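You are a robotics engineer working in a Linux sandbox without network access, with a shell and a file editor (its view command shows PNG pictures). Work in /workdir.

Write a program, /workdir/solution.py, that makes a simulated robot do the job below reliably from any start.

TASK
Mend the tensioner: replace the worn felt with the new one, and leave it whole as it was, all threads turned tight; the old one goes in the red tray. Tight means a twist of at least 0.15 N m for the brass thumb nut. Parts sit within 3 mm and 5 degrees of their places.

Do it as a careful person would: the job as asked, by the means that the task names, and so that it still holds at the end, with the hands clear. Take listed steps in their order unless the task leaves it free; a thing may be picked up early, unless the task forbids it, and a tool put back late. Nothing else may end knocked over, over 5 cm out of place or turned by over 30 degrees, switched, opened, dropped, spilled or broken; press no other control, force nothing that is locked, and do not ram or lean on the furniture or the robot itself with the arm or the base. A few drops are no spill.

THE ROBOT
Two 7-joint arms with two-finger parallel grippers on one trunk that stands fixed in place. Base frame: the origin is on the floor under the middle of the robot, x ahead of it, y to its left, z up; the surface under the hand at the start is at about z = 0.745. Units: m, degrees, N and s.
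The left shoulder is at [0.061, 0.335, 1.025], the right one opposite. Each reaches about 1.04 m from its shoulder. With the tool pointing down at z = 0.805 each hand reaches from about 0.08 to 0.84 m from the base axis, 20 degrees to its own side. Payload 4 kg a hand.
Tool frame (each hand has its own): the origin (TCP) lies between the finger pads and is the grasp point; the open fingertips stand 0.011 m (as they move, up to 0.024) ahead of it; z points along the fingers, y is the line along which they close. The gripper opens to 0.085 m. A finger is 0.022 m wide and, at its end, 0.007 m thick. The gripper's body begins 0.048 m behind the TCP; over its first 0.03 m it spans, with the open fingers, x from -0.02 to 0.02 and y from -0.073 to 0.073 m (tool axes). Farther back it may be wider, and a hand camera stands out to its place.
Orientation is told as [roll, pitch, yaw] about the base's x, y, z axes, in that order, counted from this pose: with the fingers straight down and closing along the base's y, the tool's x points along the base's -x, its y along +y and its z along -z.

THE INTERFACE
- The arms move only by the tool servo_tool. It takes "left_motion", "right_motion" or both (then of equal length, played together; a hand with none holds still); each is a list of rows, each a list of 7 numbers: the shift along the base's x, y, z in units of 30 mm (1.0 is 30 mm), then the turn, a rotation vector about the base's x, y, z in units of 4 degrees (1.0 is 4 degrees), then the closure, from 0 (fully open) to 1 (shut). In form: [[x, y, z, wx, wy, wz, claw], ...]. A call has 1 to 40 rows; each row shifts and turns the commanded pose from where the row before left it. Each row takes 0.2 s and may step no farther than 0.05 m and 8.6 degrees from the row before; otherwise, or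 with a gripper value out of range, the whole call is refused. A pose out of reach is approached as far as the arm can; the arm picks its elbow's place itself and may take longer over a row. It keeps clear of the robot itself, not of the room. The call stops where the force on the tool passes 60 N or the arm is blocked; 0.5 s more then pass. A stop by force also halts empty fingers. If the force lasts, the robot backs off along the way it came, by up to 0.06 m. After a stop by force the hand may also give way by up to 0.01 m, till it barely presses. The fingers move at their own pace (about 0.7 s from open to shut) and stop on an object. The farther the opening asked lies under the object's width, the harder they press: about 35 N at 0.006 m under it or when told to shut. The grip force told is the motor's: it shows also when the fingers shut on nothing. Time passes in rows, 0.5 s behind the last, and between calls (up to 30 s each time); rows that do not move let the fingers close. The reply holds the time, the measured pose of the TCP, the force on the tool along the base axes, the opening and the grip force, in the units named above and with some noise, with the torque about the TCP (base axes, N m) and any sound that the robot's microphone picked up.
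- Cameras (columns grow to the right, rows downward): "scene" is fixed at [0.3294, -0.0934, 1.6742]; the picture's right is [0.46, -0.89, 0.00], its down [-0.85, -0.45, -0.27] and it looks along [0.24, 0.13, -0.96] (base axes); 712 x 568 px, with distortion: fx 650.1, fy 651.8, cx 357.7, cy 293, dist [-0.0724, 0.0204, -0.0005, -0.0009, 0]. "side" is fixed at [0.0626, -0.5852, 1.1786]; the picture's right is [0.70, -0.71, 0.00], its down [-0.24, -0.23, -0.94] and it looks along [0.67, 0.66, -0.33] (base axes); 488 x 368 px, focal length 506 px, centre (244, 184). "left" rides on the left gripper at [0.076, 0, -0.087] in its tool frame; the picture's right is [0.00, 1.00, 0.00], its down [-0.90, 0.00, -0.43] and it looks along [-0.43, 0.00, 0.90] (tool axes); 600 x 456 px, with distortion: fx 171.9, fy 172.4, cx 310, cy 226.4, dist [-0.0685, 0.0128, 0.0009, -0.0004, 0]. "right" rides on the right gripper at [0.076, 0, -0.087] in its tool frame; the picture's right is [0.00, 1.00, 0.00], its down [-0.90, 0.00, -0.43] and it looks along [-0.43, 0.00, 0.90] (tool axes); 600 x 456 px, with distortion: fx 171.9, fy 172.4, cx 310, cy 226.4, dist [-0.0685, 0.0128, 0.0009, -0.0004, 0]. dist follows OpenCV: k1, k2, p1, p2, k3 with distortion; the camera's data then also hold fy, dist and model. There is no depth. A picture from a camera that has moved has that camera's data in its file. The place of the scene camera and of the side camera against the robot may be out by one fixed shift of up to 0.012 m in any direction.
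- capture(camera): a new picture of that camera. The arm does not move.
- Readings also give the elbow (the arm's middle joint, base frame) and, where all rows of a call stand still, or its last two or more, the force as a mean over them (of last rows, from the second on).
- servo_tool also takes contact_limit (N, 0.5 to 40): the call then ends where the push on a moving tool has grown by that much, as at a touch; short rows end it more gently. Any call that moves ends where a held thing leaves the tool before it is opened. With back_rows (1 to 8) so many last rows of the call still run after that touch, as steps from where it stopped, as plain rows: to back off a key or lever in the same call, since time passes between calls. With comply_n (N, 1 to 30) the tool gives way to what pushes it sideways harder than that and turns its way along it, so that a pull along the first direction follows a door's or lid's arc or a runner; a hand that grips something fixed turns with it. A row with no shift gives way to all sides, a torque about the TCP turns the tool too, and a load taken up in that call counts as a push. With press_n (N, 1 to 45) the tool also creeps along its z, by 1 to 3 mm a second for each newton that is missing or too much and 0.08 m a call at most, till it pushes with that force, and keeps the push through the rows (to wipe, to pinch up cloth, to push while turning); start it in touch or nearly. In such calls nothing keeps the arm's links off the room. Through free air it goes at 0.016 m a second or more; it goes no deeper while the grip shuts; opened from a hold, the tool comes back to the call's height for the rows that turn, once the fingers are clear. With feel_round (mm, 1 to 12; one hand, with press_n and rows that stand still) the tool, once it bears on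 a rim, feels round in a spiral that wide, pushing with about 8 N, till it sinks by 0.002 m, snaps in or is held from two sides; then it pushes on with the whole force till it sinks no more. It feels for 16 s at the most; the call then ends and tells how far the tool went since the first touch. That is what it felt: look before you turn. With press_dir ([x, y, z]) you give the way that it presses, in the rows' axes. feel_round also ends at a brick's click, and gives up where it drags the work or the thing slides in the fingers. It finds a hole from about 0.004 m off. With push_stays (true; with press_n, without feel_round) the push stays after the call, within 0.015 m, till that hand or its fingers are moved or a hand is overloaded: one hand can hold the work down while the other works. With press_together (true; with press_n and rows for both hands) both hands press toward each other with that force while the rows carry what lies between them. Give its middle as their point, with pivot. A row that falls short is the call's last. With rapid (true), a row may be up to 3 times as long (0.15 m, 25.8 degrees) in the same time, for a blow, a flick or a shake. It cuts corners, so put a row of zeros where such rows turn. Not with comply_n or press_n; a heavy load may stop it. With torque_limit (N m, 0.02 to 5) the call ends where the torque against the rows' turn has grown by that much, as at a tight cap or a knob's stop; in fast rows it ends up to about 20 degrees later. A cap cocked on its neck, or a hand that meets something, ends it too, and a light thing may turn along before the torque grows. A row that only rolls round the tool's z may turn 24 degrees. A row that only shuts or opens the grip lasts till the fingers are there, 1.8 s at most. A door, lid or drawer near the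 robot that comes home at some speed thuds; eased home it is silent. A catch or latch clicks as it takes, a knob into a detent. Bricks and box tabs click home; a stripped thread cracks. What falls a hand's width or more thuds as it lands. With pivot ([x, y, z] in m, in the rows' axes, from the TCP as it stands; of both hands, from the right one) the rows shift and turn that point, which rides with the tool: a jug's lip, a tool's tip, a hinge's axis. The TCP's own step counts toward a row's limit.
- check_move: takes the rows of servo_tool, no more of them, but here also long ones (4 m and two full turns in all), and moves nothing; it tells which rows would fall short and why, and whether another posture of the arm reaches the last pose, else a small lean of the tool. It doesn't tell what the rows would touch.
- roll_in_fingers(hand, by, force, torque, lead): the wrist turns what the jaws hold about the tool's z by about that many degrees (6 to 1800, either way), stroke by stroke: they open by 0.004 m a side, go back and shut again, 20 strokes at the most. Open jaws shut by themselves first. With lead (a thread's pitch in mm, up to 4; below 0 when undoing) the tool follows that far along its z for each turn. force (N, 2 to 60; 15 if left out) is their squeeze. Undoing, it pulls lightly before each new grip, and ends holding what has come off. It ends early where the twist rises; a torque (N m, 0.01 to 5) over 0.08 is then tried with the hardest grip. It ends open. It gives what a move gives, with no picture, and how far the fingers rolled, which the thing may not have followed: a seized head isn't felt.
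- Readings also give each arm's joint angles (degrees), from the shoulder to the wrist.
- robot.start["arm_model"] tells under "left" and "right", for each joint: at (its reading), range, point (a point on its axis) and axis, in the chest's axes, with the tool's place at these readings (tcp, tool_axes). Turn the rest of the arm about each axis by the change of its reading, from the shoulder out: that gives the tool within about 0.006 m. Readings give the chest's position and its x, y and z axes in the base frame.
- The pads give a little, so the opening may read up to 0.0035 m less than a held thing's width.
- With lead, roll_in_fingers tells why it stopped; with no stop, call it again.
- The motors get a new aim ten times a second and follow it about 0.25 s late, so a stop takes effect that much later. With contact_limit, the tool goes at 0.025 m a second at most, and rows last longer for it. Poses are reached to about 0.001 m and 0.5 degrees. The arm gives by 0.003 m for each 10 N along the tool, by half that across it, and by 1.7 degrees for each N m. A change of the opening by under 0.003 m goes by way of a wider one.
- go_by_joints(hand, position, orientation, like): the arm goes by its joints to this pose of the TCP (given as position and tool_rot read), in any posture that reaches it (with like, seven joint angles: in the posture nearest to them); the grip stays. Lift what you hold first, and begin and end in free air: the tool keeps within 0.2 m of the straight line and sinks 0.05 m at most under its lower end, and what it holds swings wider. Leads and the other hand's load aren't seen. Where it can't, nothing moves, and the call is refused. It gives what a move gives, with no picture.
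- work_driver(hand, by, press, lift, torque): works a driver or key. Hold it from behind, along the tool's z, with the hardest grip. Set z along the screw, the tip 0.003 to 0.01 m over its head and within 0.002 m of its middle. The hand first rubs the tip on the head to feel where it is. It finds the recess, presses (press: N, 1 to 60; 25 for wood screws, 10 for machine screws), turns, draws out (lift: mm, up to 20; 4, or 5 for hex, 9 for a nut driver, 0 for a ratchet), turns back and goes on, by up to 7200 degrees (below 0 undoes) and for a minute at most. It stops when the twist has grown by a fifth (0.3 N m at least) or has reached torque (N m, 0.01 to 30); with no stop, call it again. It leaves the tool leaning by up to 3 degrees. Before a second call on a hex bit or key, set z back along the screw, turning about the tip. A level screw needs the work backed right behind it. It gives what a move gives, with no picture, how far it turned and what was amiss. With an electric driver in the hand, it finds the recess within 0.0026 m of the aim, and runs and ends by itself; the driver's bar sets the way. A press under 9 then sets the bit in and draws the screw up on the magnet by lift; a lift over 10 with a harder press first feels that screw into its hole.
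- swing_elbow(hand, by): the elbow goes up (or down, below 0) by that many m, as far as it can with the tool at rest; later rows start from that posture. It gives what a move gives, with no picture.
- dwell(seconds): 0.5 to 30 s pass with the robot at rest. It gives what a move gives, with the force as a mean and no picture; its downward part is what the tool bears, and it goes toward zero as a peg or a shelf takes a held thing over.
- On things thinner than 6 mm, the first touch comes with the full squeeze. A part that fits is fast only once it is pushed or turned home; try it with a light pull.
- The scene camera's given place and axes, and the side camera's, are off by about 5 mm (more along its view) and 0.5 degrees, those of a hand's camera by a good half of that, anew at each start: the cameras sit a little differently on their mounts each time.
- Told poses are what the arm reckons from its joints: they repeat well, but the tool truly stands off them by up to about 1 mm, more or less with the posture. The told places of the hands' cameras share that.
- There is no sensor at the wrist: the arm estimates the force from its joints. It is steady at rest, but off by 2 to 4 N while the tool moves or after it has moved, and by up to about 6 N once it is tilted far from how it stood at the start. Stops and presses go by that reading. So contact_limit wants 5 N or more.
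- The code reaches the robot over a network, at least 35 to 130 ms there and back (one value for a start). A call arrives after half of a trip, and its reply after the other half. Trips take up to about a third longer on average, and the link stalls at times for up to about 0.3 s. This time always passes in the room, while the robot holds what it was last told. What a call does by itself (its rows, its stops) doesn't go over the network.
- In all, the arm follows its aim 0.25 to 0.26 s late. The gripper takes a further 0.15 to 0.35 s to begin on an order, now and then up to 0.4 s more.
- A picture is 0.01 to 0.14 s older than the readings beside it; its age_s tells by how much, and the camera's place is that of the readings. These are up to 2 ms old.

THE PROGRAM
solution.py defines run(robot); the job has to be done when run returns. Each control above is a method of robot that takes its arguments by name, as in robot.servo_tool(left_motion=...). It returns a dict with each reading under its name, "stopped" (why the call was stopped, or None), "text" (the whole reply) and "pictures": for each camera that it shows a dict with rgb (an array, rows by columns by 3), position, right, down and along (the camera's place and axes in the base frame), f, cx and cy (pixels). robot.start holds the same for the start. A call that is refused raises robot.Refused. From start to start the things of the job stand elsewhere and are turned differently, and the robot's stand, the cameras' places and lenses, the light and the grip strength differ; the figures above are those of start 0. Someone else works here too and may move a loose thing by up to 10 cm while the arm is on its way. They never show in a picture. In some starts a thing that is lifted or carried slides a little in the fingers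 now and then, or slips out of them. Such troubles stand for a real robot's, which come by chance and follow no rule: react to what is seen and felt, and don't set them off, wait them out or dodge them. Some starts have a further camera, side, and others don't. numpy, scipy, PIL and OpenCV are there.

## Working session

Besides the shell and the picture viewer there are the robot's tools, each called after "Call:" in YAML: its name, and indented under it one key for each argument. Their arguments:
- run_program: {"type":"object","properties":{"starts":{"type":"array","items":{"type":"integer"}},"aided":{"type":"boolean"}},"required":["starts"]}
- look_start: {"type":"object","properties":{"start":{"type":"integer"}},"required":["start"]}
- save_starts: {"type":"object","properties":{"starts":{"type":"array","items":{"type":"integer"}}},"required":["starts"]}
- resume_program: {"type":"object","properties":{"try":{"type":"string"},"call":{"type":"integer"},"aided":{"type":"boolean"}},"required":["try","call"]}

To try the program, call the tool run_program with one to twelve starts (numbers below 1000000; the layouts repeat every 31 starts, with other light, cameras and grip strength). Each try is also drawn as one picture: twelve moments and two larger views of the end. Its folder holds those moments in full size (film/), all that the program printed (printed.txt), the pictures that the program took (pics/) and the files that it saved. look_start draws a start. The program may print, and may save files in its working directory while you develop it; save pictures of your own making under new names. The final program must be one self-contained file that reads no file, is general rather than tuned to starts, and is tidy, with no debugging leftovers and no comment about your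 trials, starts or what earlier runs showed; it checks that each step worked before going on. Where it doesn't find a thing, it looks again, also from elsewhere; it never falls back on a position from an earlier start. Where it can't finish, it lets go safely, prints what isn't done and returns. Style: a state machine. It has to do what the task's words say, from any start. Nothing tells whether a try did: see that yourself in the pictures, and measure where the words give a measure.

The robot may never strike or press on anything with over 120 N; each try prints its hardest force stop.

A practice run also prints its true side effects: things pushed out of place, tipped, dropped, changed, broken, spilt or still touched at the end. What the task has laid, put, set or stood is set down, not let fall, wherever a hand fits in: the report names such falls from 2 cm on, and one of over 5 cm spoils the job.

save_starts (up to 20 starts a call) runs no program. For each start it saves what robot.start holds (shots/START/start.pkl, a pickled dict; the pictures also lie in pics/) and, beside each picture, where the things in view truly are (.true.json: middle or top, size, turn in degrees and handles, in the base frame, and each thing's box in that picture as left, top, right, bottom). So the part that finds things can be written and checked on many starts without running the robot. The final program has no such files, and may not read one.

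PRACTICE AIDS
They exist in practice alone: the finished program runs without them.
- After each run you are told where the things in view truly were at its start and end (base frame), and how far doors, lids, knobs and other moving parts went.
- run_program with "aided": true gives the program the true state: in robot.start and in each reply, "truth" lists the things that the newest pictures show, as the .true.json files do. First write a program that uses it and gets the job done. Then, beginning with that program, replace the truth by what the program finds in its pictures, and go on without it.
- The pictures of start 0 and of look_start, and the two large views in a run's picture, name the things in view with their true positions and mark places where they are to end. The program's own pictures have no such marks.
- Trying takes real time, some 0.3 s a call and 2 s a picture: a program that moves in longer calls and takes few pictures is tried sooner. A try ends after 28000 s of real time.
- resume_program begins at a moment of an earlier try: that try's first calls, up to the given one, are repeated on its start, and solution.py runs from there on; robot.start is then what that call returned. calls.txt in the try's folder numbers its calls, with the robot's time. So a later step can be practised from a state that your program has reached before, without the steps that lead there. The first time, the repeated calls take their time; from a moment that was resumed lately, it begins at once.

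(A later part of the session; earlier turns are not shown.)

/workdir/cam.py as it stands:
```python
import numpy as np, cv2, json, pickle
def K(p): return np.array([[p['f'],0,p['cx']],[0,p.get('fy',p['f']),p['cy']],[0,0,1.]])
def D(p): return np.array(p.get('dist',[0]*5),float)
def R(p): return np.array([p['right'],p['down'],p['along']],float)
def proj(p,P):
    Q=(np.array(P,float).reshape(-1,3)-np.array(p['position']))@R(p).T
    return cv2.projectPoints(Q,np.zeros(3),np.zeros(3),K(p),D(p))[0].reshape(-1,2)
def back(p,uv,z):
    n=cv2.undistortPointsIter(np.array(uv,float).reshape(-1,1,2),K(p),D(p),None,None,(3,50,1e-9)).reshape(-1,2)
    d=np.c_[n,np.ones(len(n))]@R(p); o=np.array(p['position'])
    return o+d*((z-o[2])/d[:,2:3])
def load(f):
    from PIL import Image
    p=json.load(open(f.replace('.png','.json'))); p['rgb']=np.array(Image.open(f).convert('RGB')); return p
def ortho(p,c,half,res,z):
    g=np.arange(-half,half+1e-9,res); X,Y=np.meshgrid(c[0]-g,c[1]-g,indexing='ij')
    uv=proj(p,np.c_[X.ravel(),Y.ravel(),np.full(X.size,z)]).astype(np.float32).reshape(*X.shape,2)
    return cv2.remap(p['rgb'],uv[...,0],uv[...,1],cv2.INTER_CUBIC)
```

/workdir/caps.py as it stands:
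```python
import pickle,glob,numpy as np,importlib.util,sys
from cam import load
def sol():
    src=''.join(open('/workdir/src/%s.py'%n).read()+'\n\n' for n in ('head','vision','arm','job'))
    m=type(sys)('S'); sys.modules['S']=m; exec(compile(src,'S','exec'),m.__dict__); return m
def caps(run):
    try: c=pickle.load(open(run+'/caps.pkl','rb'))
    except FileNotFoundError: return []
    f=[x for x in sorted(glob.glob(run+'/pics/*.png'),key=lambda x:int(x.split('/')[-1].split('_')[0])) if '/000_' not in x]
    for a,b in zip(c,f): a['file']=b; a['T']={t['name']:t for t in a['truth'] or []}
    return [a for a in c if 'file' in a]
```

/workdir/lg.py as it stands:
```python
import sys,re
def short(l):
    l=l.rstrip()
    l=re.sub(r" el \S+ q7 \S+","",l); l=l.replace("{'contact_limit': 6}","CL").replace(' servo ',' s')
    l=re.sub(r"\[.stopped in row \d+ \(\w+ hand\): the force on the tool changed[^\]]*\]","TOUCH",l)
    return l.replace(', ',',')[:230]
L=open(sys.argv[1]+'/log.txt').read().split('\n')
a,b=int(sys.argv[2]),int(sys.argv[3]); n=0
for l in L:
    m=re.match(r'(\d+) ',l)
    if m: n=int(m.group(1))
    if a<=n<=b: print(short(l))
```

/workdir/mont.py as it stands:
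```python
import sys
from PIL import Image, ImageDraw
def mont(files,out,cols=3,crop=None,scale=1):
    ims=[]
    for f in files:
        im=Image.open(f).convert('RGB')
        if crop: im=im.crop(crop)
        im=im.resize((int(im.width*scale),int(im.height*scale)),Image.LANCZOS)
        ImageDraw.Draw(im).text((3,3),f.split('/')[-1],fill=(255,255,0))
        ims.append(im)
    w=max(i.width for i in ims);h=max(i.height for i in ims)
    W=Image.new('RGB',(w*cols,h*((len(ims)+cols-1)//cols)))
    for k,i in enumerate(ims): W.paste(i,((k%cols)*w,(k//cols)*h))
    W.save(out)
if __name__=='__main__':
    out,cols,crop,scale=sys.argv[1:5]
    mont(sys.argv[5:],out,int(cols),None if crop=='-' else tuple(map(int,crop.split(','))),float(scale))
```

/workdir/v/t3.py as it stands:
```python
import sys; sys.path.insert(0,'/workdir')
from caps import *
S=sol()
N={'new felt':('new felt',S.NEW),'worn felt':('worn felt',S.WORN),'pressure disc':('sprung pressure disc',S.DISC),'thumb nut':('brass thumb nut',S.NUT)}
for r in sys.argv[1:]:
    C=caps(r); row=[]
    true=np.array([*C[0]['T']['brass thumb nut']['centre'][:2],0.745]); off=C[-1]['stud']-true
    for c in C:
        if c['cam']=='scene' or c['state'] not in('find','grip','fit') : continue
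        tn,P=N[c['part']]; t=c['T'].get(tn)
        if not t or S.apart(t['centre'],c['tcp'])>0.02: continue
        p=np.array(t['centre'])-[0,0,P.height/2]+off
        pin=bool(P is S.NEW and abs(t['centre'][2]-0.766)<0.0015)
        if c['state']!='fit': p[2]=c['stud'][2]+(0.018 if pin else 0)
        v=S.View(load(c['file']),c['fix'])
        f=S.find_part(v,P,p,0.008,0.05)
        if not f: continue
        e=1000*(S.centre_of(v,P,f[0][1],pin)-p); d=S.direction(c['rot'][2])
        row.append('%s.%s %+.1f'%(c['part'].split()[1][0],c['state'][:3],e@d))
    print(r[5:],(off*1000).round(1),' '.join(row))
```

```bash
cd /workdir && python3 slides.py runs/016_* | grep -v "start18 [234][0-9][0-9]" | cut -c1-170; python3 v/t3.py runs/016_start{5,11,16,17,19,21,22,25,26} | cut -c1-200
```

```text
016_start17 144 grip nut JUMP nut [0.633 0.16  0.751] -> [0.615 0.235 0.751] t 0  tcp [0.6341, 0.1598, 0.7701]
016_start18 87 park nut JUMP nut [0.72  0.16  0.805] -> [0.655 0.159 0.751] t 180 SLIP tcp [0.6324, 0.1608, 0.8077]
016_start18 159 grip nut JUMP nut [0.633 0.227 0.751] -> [0.579 0.162 0.751] t 180  tcp [0.6334, 0.2273, 0.7692]
016_start18 176 fit nut SLIDE [-1.6  0.3  2.9] tilt 180 tcp [0.7221, 0.1592, 0.8021]
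016_start18 199 fit nut SLIDE [-1.2  0.2  1.9] tilt 180 tcp [0.7198, 0.1596, 0.8014]
016_start20 136 fit disc JUMP disc [0.582 0.185 0.789] -> [0.62  0.153 0.755] t 9 SLIP tcp [0.669, 0.1121, 0.8261]
016_start20 178 regrasp disc SLIP [0.667 0.253 0.753] -> [0.668 0.252 0.753] t 0 tcp [0.6683, 0.2522, 0.8128]
016_start22 149 fit nut JUMP nut [0.584 0.158 0.788] -> [0.569 0.166 0.751] t 0 SLIP tcp [0.6681, 0.1618, 0.8219]
016_start26 103 park disc JUMP disc [0.67  0.01  0.806] -> [0.673 0.157 0.753] t 0 SLIP tcp [0.6742, 0.1565, 0.8106]
016_start26 141 fit new SLIDE [-0.3  0.4  2.2] tilt 2 tcp [0.6708, 0.0104, 0.7815]
016_start5 113 discard worn SLIDE [-0.1 -0.7  4.8] tilt 3 tcp [0.6228, -0.1164, 0.8064]
016_start5 126 fit new SLIDE [ 0.4 -0.5  2.2] tilt 0 tcp [0.63, 0.288, 0.8034]
016_start5 140 fit disc SLIP [0.583 0.169 0.753] -> [0.582 0.169 0.753] t 0 tcp [0.5835, 0.1684, 0.8102]
016_start7 128 fit new JUMP new [0.582 0.29  0.785] -> [0.599 0.173 0.748] t 0 SLIP tcp [0.613, 0.1004, 0.8187]
016_start7 183 fit new SLIP [0.603 0.175 0.748] -> [0.6   0.173 0.748] t 0 tcp [0.6022, 0.1741, 0.7898]
016_start5 [-0.3 -0.1 -0.1] f.fin +0.6 f.fit -0.4 d.fin -0.0 d.gri +0.9 d.fin +0.0 d.gri +0.4 d.fit +0.1 n.fin +0.1 n.gri +0.6 n.fit +0.3
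016_start11 [-0.2  0.  -0.2] f.fin -0.2 f.fit +1.1 d.fin +0.8 d.gri +0.9 d.fit +1.1 n.fin +0.7 n.gri +0.8 n.fit -0.1
016_start16 [-0.2 -0.5  0.3] f.fin -0.3 f.fin -0.1 f.fit -0.5 d.fin +0.5 d.gri -0.3 d.fit -0.3 n.fin +0.4 n.gri +0.7 n.fit +0.2
016_start17 [ 0.6 -0.9  0.6] f.fin -0.1 f.fit -0.5 d.fin +1.1 d.gri +0.5 d.fit +0.7 n.fin -0.4 n.fin -0.5 n.gri +0.8 n.fit +0.6
016_start19 [-0.2 -0.  -0.9] f.fin -2.1 f.fin -0.6 f.fit -0.4 d.fin +0.7 d.gri +0.7 d.fit -0.1 n.fin +0.2 n.gri +0.4 n.fit +0.1
016_start21 [ 0.5  0.  -0. ] f.fin -1.1 f.fit -0.4 d.fin -0.2 d.gri +0.3 d.fit +0.5 n.fin +0.1 n.gri +0.8 n.fit +1.0
016_start22 [ 0.3 -0.4 -0. ] f.fin -0.2 f.fit +0.5 d.fin +0.4 d.gri +1.2 d.fit -0.0 n.fin -0.1 n.gri +0.2 n.fin +0.2 n.gri +0.5 n.fit +0.5
016_start25 [-0.7  0.   0.1] f.fin +0.2 f.fit -0.4 d.fin +0.6 d.gri +0.2 d.fit +0.5 n.fin +0.0 n.gri +0.0 n.fit +0.3
016_start26 [0.6 0.5 0.5] d.fin +0.9 d.gri -0.1 f.fin +1.0 f.fit +1.5 d.fin +1.2 d.gri +0.7 d.fit +0.5 n.fin +1.0 n.gri +0.9 n.fit +0.8
```

```bash
cd /workdir && python3 lg.py runs/016_start7 116 138 | cut -c1-260; echo ......; grep -A22 -m1 "== slipped" runs/016_start7/log.txt | head -0; grep -B3 -A12 "== slipped" runs/016_start7/log.txt | tail -16 | cut -c1-300
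```

```text
116 206.1 s11 CL p [0.5717,-0.1684,0.7727] r [0.0,-3.1,-69.9] F [1.1,-0.1,5.1] g 0.0337 20.0  worn [0.572,-0.169,0.752] t1
117 207.8 s1  p [0.5716,-0.1683,0.7726] r [0.0,-3.0,-69.8] F [1.3,-0.7,0.8] g 0.0416 0.0  worn [0.574,-0.169,0.752] t0 tray [0.572,-0.17,0.755] t0
118 209.4 s5  p [0.5718,-0.1677,0.8296] r [0.1,-3.1,-69.8] F [1.2,-0.8,-0.7] g 0.0416 0.1
== check_tray worn felt
119 CAP left
PRINT done: put the worn felt in the tray
== find new felt
120 213.5 s17  p [0.588,0.3031,0.8279] r [-0.1,-0.2,-28.4] F [0.5,-1.3,-1.7] g 0.0464 0.1
121 CAP left
  -> sightings [[0.581,0.29,0.7627],[0.588,0.285,0.7447]] point [0.588,0.303,0.8063]
122 214.7 s2  p [0.5809,0.2902,0.8287] r [0.0,-0.1,-30.0] F [-0.8,-0.2,-1.9] g 0.0464 0.0
123 CAP left
  -> sightings [[0.5813,0.2903,0.7627],[0.5893,0.2853,0.7447]] point [0.5809,0.2902,0.8071]
== grip new felt
124 215.8 s2  p [0.581,0.2903,0.8286] r [-0.1,-0.1,-30.0] F [-0.4,-0.2,-1.6] g 0.0464 0.1
125 218.4 s10 CL p [0.5813,0.2901,0.7845] r [-0.1,-0.1,-29.9] F [0.1,-2.5,0.7] g 0.0464 0.0
126 220.2 s1  p [0.5813,0.2901,0.7844] r [-0.1,-0.1,-29.9] F [0.2,-2.6,0.8] g 0.0337 21.4  new [0.582,0.29,0.766] t2
== fit new felt
127 221.6 s4  p [0.5813,0.2903,0.8028] r [0.0,-0.2,-30.0] F [-0.2,-0.9,-0.8] g 0.0337 21.2  new [0.582,0.29,0.785] t2
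128 224.4 s13  p [0.613,0.1004,0.8187] r [-0.1,-0.3,-47.7] F [-0.8,-0.8,-0.1] g 0.0249 0.1 ['stopped in row 12 (left hand): the held thing left the tool; the commanded pose is now the measured one'] new [0.599,0.173,0.748] t0
== slipped new felt
129 225.6 s1  p [0.6134,0.1022,0.8184] r [0.2,-0.1,-47.4] F [-0.1,-0.2,0.0] g 0.0469 0.0
130 226.6 s2  p [0.614,0.1042,0.828] r [0.2,-0.1,-47.4] F [1.2,-0.4,-0.6] g 0.0469 0.1
PRINT the new felt slipped out; trying again
== find new felt
131 227.9 s4  p [0.6123,0.1014,0.8311] r [0.1,0.3,-67.7] F [-0.6,-1.3,-0.5] g 0.0469 0.1
132 CAP left
  -> sightings [[0.599,0.1714,0.7447]] point [0.6123,0.1015,0.8065]
133 229.7 s5  p [0.5984,0.1723,0.8315] r [0.1,0.2,-41.2] F [-0.2,-1.8,-1.1] g 0.0469 0.2
134 CAP left
  -> sightings [[0.5977,0.1725,0.7447]] point [0.5984,0.1724,0.8069]
== grip new felt
135 230.9 s2  p [0.5985,0.1721,0.8312] r [0.2,0.2,-41.3] F [0.5,-1.7,-0.6] g 0.0469 0.1
136 234.3 s14 CL p [0.5988,0.1725,0.771] r [0.1,0.2,-41.3] F [1.1,-1.6,1.2] g 0.0469 0.3 TOUCH
137 235.3 s2 CL p [0.5987,0.1725,0.771] r [0.1,0.1,-41.3] F [1.2,-0.3,3.3] g 0.0469 0.2
138 236.7 s1  p [0.5994,0.1722,0.7741] r [0.1,-0.2,-41.2] F [-0.3,-0.7,6.6] g 0.0273 3.9  new [0.599,0.172,0.748] t0
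......
  -> held_centre [0.6026, 0.1741, 0.7447] point [0.6036, 0.174, 0.7464]
== fit new felt
183 301.8 servo 6  p [0.6022, 0.1741, 0.7898] r [0.1, 0.1, -41.9] F [2.0, -0.8, 0.0] g 0.0264 0.1 el 0.15 q7 -132.4 ['stopped in row 5 (left hand): the held thing left the tool; the commanded pose is now the measured one'] new [0.6, 0.173, 0.748] t0
== slipped new felt
184 303.0 servo 1  p [0.6019, 0.1735, 0.7898] r [0.1, 0.1, -41.9] F [1.8, 0.1, -0.5] g 0.0464 0.0 el 0.15 q7 -132.4 
185 304.4 servo 4  p [0.6023, 0.1735, 0.833] r [0.1, 0.0, -41.9] F [1.7, -1.0, -1.2] g 0.0464 0.0 el 0.16 q7 -133.9 
PRINT the new felt slipped out; trying again
== find new felt
186 305.3 servo 2  p [0.6005, 0.1739, 0.8309] r [0.1, 0.1, -41.9] F [1.3, -0.7, -0.5] g 0.0464 0.0 el 0.16 q7 -133.8 
187 CAP left
  -> sightings [[0.5992, 0.1723, 0.7447]] point [0.6005, 0.174, 0.8063]
== grip new felt
188 306.5 servo 2  p [0.5993, 0.1721, 0.8313] r [0.1, 0.1, -41.9] F [0.8, -0.4, -1.5] g 0.0464 0.0 el 0.16 q7 -133.9 
189 309.9 servo 14 {'contact_limit': 6} p [0.5991, 0.172, 0.7713] r [0.1, 0.1, -41.9] F [0.8, -0.4, -0.4] g 0.0464 0.3 el 0.15 q7 -131.9 ["stopped in row 14 (left hand): the force on the tool changed by as much as was asked; the commanded pose now lies on the row's line, as far along as t"]
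190 310.9 servo 2 {'contact_limit': 6} p [0.5992, 0.1721, 0.7711] r [0.0, 0.0, -41.9] F [-0.1, 0.0, 2.7] g 0.0464 0.7 el 0.15 q7 -131.7 
191 312.1 servo 1  p [0.6004, 0.1718, 0.7742] r [0.0, -0.3, -41.9] F [-1.1, -0.9, 6.6] g 0.0273 5.4 el 0.15 q7 -131.7  new [0.6, 0.172, 0.748] t0
```

```bash
cd /workdir && python3 lg.py runs/016_start18 85 96 | cut -c1-250; echo ...; python3 lg.py runs/016_start18 166 186 | cut -c1-330; python3 - <<'E'
from caps import *
from mont import mont
C=caps('runs/016_start18')
L=[c for c in C if c['n']>85 and c['part']=='thumb nut' and c['cam']!='scene']
print([(c['n'],c['state']) for c in L[:12]])
D=[c for c in caps('runs/016_start20') if 136<c['n']<175 and c['cam']!='scene']
print([(c['n'],c['state']) for c in D])
E7=[c for c in caps('runs/016_start7') if c['n']==134]
mont([c['file'] for c in L[1:4]+L[7:9]+E7+D[:6]],'v/m.png',4,(250,185,370,295),3.6)
E
```

```text
85 CAP left
  -> free_spot [0.633,0.161,0.7451] point [0.7208,0.1598,0.7861]
86 160.4 s3  p [0.7205,0.1603,0.8253] r [-0.1,-0.1,-39.9] F [-3.6,1.0,-0.8] g 0.0288 21.1  nut [0.72,0.16,0.805] t0 y-84
87 162.4 s6  p [0.6324,0.1608,0.8077] r [0.0,-0.2,-42.0] F [-1.0,0.8,0.2] g 0.0244 0.1 ['stopped in row 6 (left hand): the held thing left the tool; the commanded pose is now the measured one'] nut [0.655,0.159,0.751] t180 y-83
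== slipped thumb nut
88 163.5 s1  p [0.6324,0.1609,0.8076] r [0.0,-0.2,-42.0] F [-0.9,1.9,-0.7] g 0.0424 0.0
89 164.7 s3  p [0.6328,0.1609,0.8334] r [0.0,-0.3,-42.0] F [-2.7,0.6,0.2] g 0.0424 0.1
PRINT the thumb nut slipped out; trying again
== find thumb nut
90 165.7 s2  p [0.6325,0.1607,0.8319] r [0.0,-0.2,-42.0] F [-3.2,1.5,0.0] g 0.0424 0.0
91 CAP left
  -> sightings [[0.6545,0.1598,0.7451]] point [0.6326,0.1606,0.8066]
92 166.8 s2  p [0.6555,0.1592,0.8326] r [0.2,0.2,-41.5] F [-3.2,1.9,0.8] g 0.0424 0.1
93 CAP left
  -> sightings [[0.6546,0.16,0.7451]] point [0.6555,0.1593,0.8073]
== grip thumb nut
94 167.9 s2  p [0.6553,0.1591,0.8327] r [0.2,0.2,-41.5] F [-3.6,1.3,1.5] g 0.0424 0.1
95 171.2 s14 CL p [0.6552,0.1587,0.7701] r [0.2,0.2,-41.5] F [-1.4,0.7,-0.3] g 0.0424 0.0
96 172.6 s1  p [0.6552,0.1588,0.7702] r [0.2,0.2,-41.5] F [-1.4,1.9,0.1] g 0.0292 20.5  nut [0.655,0.159,0.752] t180 y-83
...
166 CAP left
  -> sightings [[0.5784,0.1628,0.7451]] point [0.5794,0.1615,0.8067]
== grip thumb nut
167 273.7 s2  p [0.5795,0.1617,0.832] r [-0.1,-0.2,-43.3] F [-2.3,0.5,1.0] g 0.0432 0.0
168 277.1 s14 CL p [0.579,0.1625,0.7698] r [-0.1,-0.2,-43.3] F [-2.1,-0.1,-0.5] g 0.0432 0.1
169 278.8 s1  p [0.579,0.1625,0.77] r [-0.1,-0.2,-43.3] F [-1.5,-0.3,0.1] g 0.0296 23.0  nut [0.579,0.162,0.752] t180 y-79
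170 CAP left
  -> held_centre [0.58,0.1619,0.7451] point [0.579,0.1624,0.7447]
== fit thumb nut
171 280.6 s6  p [0.5789,0.1622,0.8061] r [-0.1,-0.2,-43.3] F [-2.7,-0.3,-2.6] g 0.0296 22.6  nut [0.579,0.162,0.788] t180 y-79
172 282.9 s9  p [0.7196,0.1594,0.8226] r [-0.2,-0.1,-40.2] F [-2.3,2.1,-1.0] g 0.0296 23.1  nut [0.719,0.159,0.804] t180 y-76
173 CAP left
  -> held_centre [0.72,0.1593,0.7977] point [0.7206,0.1589,0.7977]
174 283.9 s2  p [0.7201,0.1598,0.822] r [-0.2,0.0,-40.2] F [-2.5,-0.2,-2.2] g 0.0296 23.5  nut [0.72,0.16,0.804] t180 y-76
175 285.9 s7 CL p [0.7204,0.1598,0.8076] r [-0.2,0.0,-40.2] F [-2.6,2.4,-0.4] g 0.0296 23.3  nut [0.72,0.16,0.789] t180 y-76
176 302.4 s3 {'press_n': 8,'feel_round': 4,'press_dir': [0,0,-1]} p [0.7221,0.1592,0.8021] r [-0.1,0.3,-39.5] F [-2.6,2.0,1.5] g 0.0292 21.7 ['the left tool went since the first touch: [0.0013,-0.0008,-0.0028]','stopped in row 3 (
177 303.5 s3 CL p [0.722,0.1592,0.8067] r [-0.3,0.3,-39.6] F [-3.9,0.6,0.5] g 0.0292 21.9  nut [0.721,0.16,0.791] t180 y-84
178 309.4 s3 {'press_n': 8,'feel_round': 4,'press_dir': [0,0,-1]} p [0.7206,0.1595,0.8016] r [0.5,-0.9,-39.7] F [-0.3,0.8,0.5] g 0.0288 20.9 ['the left tool went since the first touch: [-0.0015,0.0001,-0.0003]','stopped in row 3 (
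179 310.6 s3 CL p [0.7205,0.1593,0.8073] r [0.5,-0.8,-39.7] F [-1.6,1.5,-2.7] g 0.0288 21.5  nut [0.719,0.16,0.792] t179 y-84
180 318.2 s3 {'press_n': 8,'feel_round': 4,'press_dir': [0,0,-1]} p [0.7219,0.159,0.8012] r [0.2,-0.6,-39.8] F [-2.0,0.5,-1.7] g 0.0288 21.2 ['the left tool went since the first touch: [0.001,-0.0003,-0.0006]','stopped in row 3 (l
PRINT the thumb nut does not go over the stud; trying again
== regrasp thumb nut
181 CAP left
  -> free_spot [0.633,0.161,0.7451] point [0.7229,0.1587,0.7763]
182 319.6 s4  p [0.7222,0.1594,0.823] r [0.2,-0.6,-39.8] F [-2.6,1.1,0.3] g 0.0288 21.1  nut [0.721,0.16,0.808] t180 y-84
183 321.3 s6  p [0.632,0.1614,0.8059] r [0.0,-0.1,-41.9] F [-1.6,-0.3,-0.6] g 0.0288 20.9  nut [0.631,0.162,0.791] t180 y-86
184 322.9 s5 CL p [0.6321,0.1607,0.7856] r [0.0,0.0,-42.0] F [-2.1,2.3,1.2] g 0.0288 21.2  nut [0.631,0.161,0.771] t180 y-86
185 325.2 s9 CL p [0.632,0.1615,0.769] r [0.0,0.0,-42.0] F [-0.2,0.8,3.0] g 0.0288 20.8 TOUCH nut [0.631,0.162,0.754] t180 y-86
186 326.3 s3 CL p [0.6318,0.1615,0.769] r [0.0,0.0,-42.0] F [-0.5,-0.2,2.2] g 0.0288 21.1 TOUCH nut [0.63,0.162,0.754] t180 y-86
[(91, 'find'), (93, 'find'), (97, 'grip'), (98, 'park'), (157, 'find'), (164, 'find'), (166, 'find'), (170, 'grip'), (173, 'fit'), (181, 'regrasp'), (190, 'find'), (194, 'grip')]
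[(145, 'find'), (147, 'find'), (151, 'grip'), (154, 'fit'), (162, 'regrasp'), (167, 'regrasp'), (172, 'regrasp')]
```

View /workdir/v/m.png

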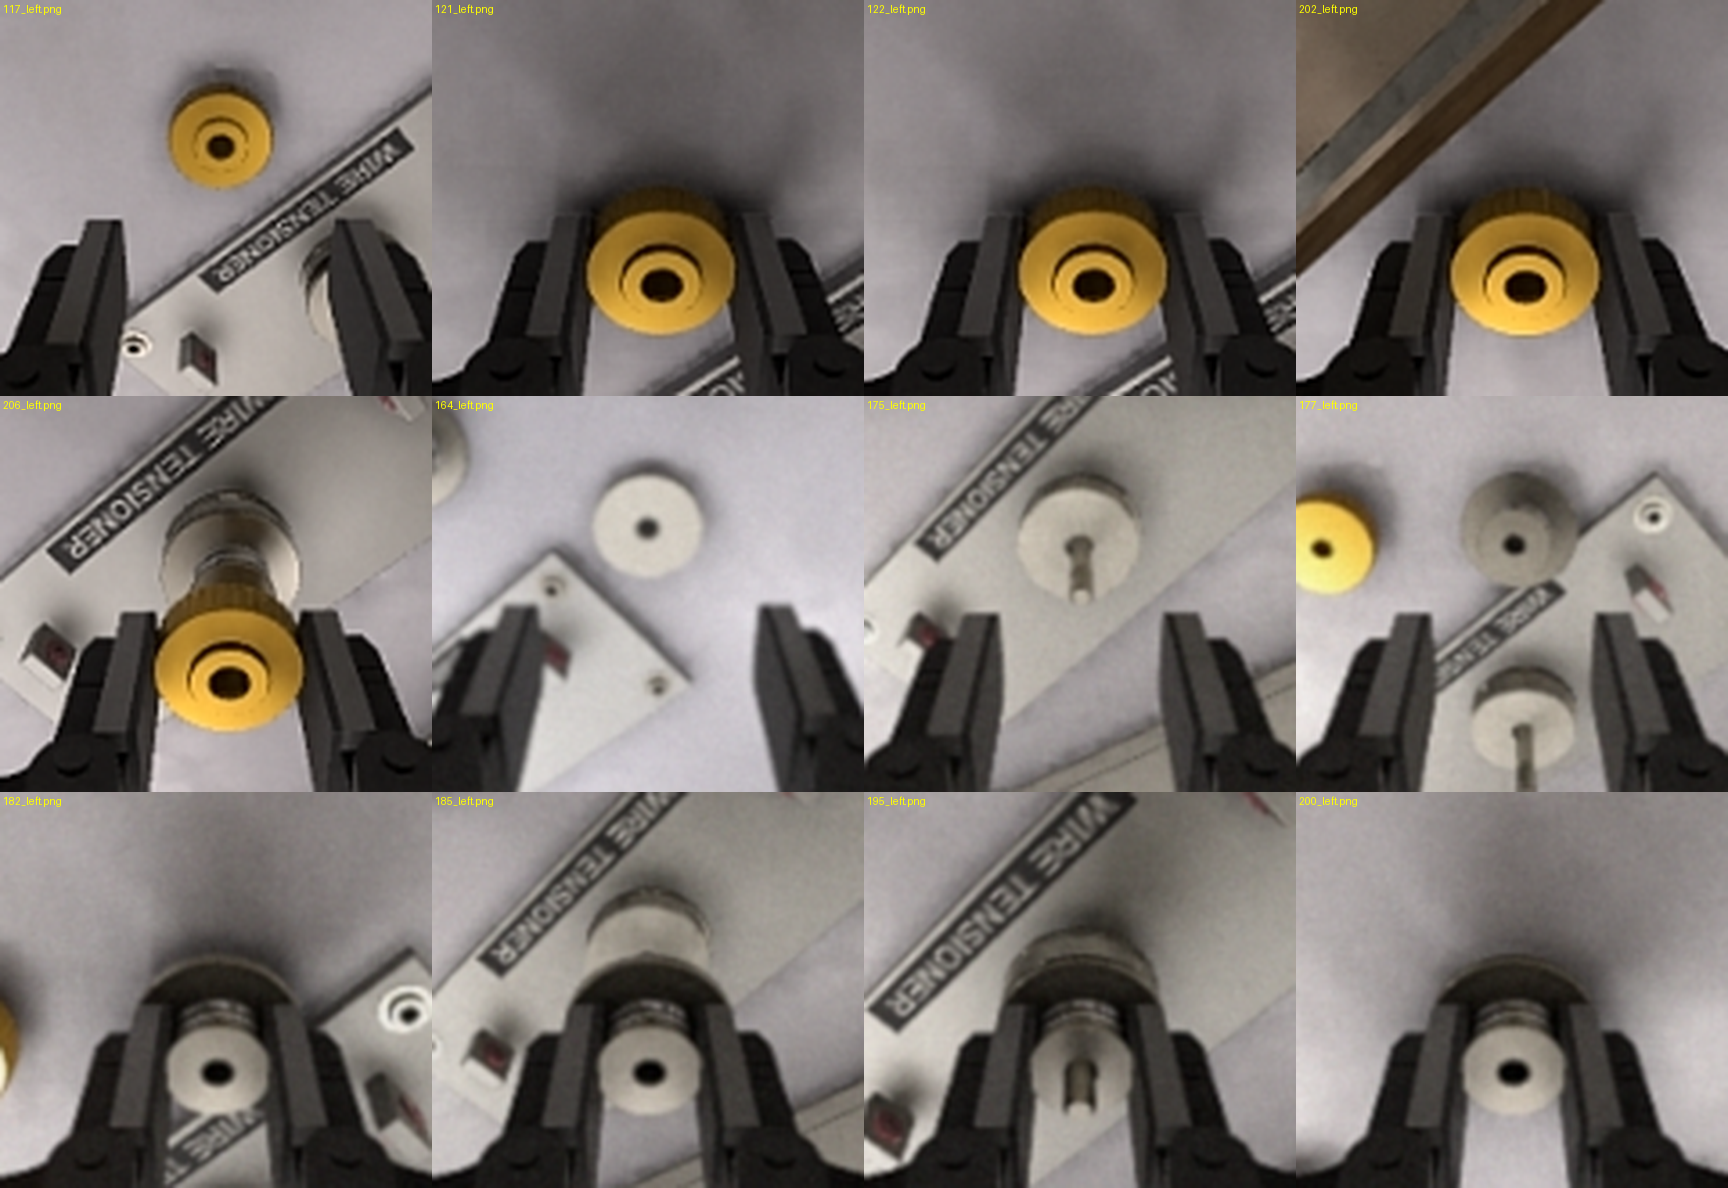

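```bash
cd /workdir && python3 lg.py runs/016_start20 135 182 | cut -c1-260
```

```text
135 263.4 s6  p [0.5821,0.1854,0.8107] r [0.3,-0.1,-41.3] F [0.3,0.5,2.2] g 0.0196 38.4  disc [0.582,0.185,0.789] t0
136 265.7 s7  p [0.669,0.1121,0.8261] r [0.3,0.3,-45.2] F [0.3,0.2,-0.2] g 0.0116 0.1 ['stopped in row 7 (left hand): the held thing left the tool; the commanded pose is now the measured one'] disc [0.62,0.153,0.755] t9
== slipped pressure disc
137 266.9 s1  p [0.6689,0.1121,0.826] r [0.3,0.3,-45.2] F [0.8,0.1,1.1] g 0.0329 0.1
138 267.9 s2  p [0.6688,0.1119,0.8366] r [0.3,0.3,-45.2] F [0.9,2.0,0.6] g 0.0329 0.0
PRINT the pressure disc slipped out; trying again
== grip pressure disc
139 269.0 s2  p [0.6702,0.1103,0.8364] r [0.1,-0.1,-45.2] F [0.0,0.9,0.1] g 0.0329 0.0
140 271.6 s10 CL p [0.6699,0.1107,0.7936] r [0.1,-0.1,-45.2] F [0.2,0.0,1.4] g 0.0329 0.0
141 272.8 s1  p [0.6702,0.1108,0.7949] r [0.1,-0.1,-45.2] F [0.8,0.1,1.1] g 0.0116 0.1
142 274.2 s1  p [0.6702,0.1108,0.7948] r [0.1,-0.1,-45.2] F [1.4,-0.2,1.3] g 0.0329 0.1
143 275.7 s4  p [0.6707,0.1109,0.837] r [0.1,-0.1,-45.2] F [0.8,0.4,-0.2] g 0.0329 0.1
PRINT the pressure disc is not in the fingers; trying again
== find pressure disc
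144 276.7 s2  p [0.6697,0.1105,0.8372] r [0.1,-0.1,-45.2] F [0.8,1.2,1.5] g 0.0329 0.0
145 CAP left
  -> sightings [[0.6201,0.1535,0.7449]] point [0.6698,0.1105,0.8074]
146 278.4 s4  p [0.6181,0.1531,0.8368] r [0.0,-0.2,-42.8] F [-0.3,-0.1,0.0] g 0.0329 0.1
147 CAP left
  -> sightings [[0.6199,0.1532,0.7449]] point [0.6182,0.153,0.807]
== grip pressure disc
148 279.6 s2  p [0.6206,0.1527,0.8365] r [0.0,-0.1,-42.8] F [0.4,0.6,1.9] g 0.0329 0.1
149 283.0 s14 CL p [0.6208,0.1525,0.7757] r [0.1,-0.2,-42.8] F [-0.3,-0.7,3.7] g 0.0329 0.4  disc [0.621,0.153,0.757] t2
150 284.8 s1  p [0.6219,0.1531,0.7771] r [0.1,-0.3,-43.1] F [0.7,-0.4,6.1] g 0.0199 39.0  disc [0.621,0.154,0.757] t0
151 CAP left
  -> held_centre [0.6243,0.1512,0.7449] point [0.622,0.153,0.7473]
== fit pressure disc
152 287.0 s7  p [0.6219,0.1531,0.8213] r [-0.1,-0.1,-43.2] F [0.0,0.8,0.2] g 0.0199 39.1  disc [0.621,0.154,0.802] t0
153 288.6 s5  p [0.6679,0.1121,0.8294] r [0.0,0.0,-45.2] F [1.1,1.0,-1.0] g 0.0199 39.0  disc [0.667,0.113,0.81] t0
154 CAP left
  -> held_centre [0.6703,0.1101,0.7971] point [0.67,0.1102,0.7971]
155 290.6 s14 CL p [0.668,0.112,0.819] r [0.0,0.0,-45.2] F [-0.8,1.1,0.7] g 0.0199 38.9 TOUCH disc [0.667,0.113,0.8] t0
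156 292.0 s10 CL p [0.6686,0.1121,0.8189] r [0.1,0.0,-45.2] F [-0.1,1.1,0.0] g 0.0199 38.9 TOUCH disc [0.668,0.113,0.799] t0
157 298.5 s3 {'press_n': 8,'feel_round': 4,'press_dir': [0,0,-1]} p [0.6706,0.1093,0.792] r [0.0,0.2,-45.2] F [0.6,1.4,2.1] g 0.0199 38.1 ['the left tool went since the first touch: [0.0017,-0.0026,-0.027]','stopped in row 3 (left
158 299.6 s2 CL p [0.6704,0.1091,0.7928] r [0.1,0.2,-45.2] F [0.3,1.4,0.4] g 0.0199 38.7
159 316.8 s3 {'press_n': 8,'feel_round': 4,'press_dir': [0,0,-1]} p [0.6708,0.1087,0.7919] r [0.1,0.4,-44.6] F [3.2,1.8,6.9] g 0.0199 38.9 ['the left tool went since the first touch: [-0.0002,-0.0005,0.0]'] new [0.67,0.11,0.762] t
160 317.8 s2 CL p [0.6707,0.1087,0.7919] r [0.2,0.1,-44.5] F [3.6,1.5,6.1] g 0.0199 38.9  disc [0.67,0.109,0.773] t0
161 324.6 s3 {'press_n': 8,'feel_round': 4,'press_dir': [0,0,-1]} p [0.6721,0.1089,0.7922] r [-0.5,0.6,-44.8] F [-0.4,0.4,1.4] g 0.0199 39.2 ['the left tool went since the first touch: [0.0014,0.0003,0.0001]','stopped in row 3 (le
PRINT the pressure disc does not go over the stud; trying again
== regrasp pressure disc
162 CAP left
  -> free_spot [0.581,0.185,0.7449] point [0.6739,0.107,0.7599]
163 326.5 s6  p [0.6723,0.1092,0.8301] r [-0.5,0.6,-44.8] F [-0.1,-0.6,0.4] g 0.0199 38.5  disc [0.671,0.11,0.811] t1
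164 328.7 s8  p [0.5787,0.187,0.8128] r [0.1,0.2,-41.1] F [0.4,-0.5,0.0] g 0.0199 38.7  disc [0.577,0.188,0.793] t0
165 330.4 s5 CL p [0.5784,0.1869,0.7925] r [0.1,0.2,-41.1] F [0.3,-0.3,1.4] g 0.0199 38.9  disc [0.577,0.188,0.773] t0
166 332.8 s9 CL p [0.5787,0.1863,0.7721] r [0.0,0.2,-41.1] F [0.6,0.6,2.9] g 0.0199 38.6  disc [0.578,0.187,0.753] t0
PRINT the pressure disc finds no footing; trying again
== regrasp pressure disc
167 CAP left
  -> free_spot [0.575,0.038,0.7449] point [0.581,0.1846,0.7398]
168 335.0 s7  p [0.5788,0.1867,0.8127] r [0.1,0.2,-41.1] F [0.2,0.5,-1.3] g 0.0199 39.1  disc [0.578,0.187,0.793] t0
169 337.4 s9  p [0.5731,0.0402,0.8124] r [-0.2,0.0,-54.9] F [-0.6,-0.6,1.2] g 0.0199 38.6  disc [0.572,0.041,0.793] t0
170 339.0 s5 CL p [0.5733,0.0405,0.7928] r [-0.1,0.0,-54.8] F [-0.5,0.1,-0.1] g 0.0199 39.0  disc [0.572,0.041,0.773] t0
171 341.4 s9 CL p [0.5735,0.0402,0.772] r [-0.1,0.0,-54.9] F [0.9,-1.1,3.3] g 0.0199 39.2  disc [0.573,0.041,0.753] t0
PRINT the pressure disc finds no footing; trying again
== regrasp pressure disc
172 CAP left
  -> free_spot [0.671,0.251,0.7449] point [0.5754,0.0379,0.7397]
173 343.6 s7  p [0.5727,0.0403,0.8132] r [-0.1,0.0,-54.9] F [1.0,0.3,0.3] g 0.0199 38.6  disc [0.572,0.041,0.794] t0
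174 346.9 s13  p [0.6679,0.2524,0.8128] r [-0.1,0.1,-32.8] F [-0.7,0.1,0.5] g 0.0199 39.2  disc [0.667,0.253,0.793] t0
175 348.5 s5 CL p [0.6684,0.2527,0.7923] r [0.0,0.1,-32.8] F [1.3,0.8,0.4] g 0.0199 38.7  disc [0.667,0.253,0.773] t0
176 350.9 s9 CL p [0.6686,0.2529,0.7718] r [0.0,0.0,-32.8] F [1.0,-0.1,2.4] g 0.0199 38.6  disc [0.667,0.253,0.753] t0
PRINT the pressure disc finds no footing; trying again
== regrasp pressure disc
177 CAP left
  -> free_spot [0.584,0.182,0.7449] point [0.6712,0.2515,0.7395]
178 353.4 s7  p [0.6683,0.2522,0.8128] r [-0.1,0.1,-32.8] F [0.4,0.9,0.9] g 0.012 0.1 ['stopped in row 7 (left hand): the held thing left the tool; the commanded pose is now the measured one'] disc [0.668,0.252,0.753] t0
== slipped pressure disc
179 354.6 s1  p [0.6683,0.2522,0.8128] r [-0.1,0.1,-32.8] F [0.6,0.5,0.8] g 0.0329 0.0
180 355.9 s3  p [0.6682,0.2522,0.8389] r [0.0,0.1,-32.8] F [0.6,-0.9,0.6] g 0.0329 0.1
PRINT the pressure disc slipped out; trying again
== find pressure disc
181 356.9 s2  p [0.6704,0.2507,0.8369] r [-0.1,0.1,-32.8] F [-0.1,0.1,0.9] g 0.0329 0.1
182 CAP left
  -> sightings [[0.6669,0.2528,0.7449]] point [0.6703,0.2507,0.8071]
== grip pressure disc
```

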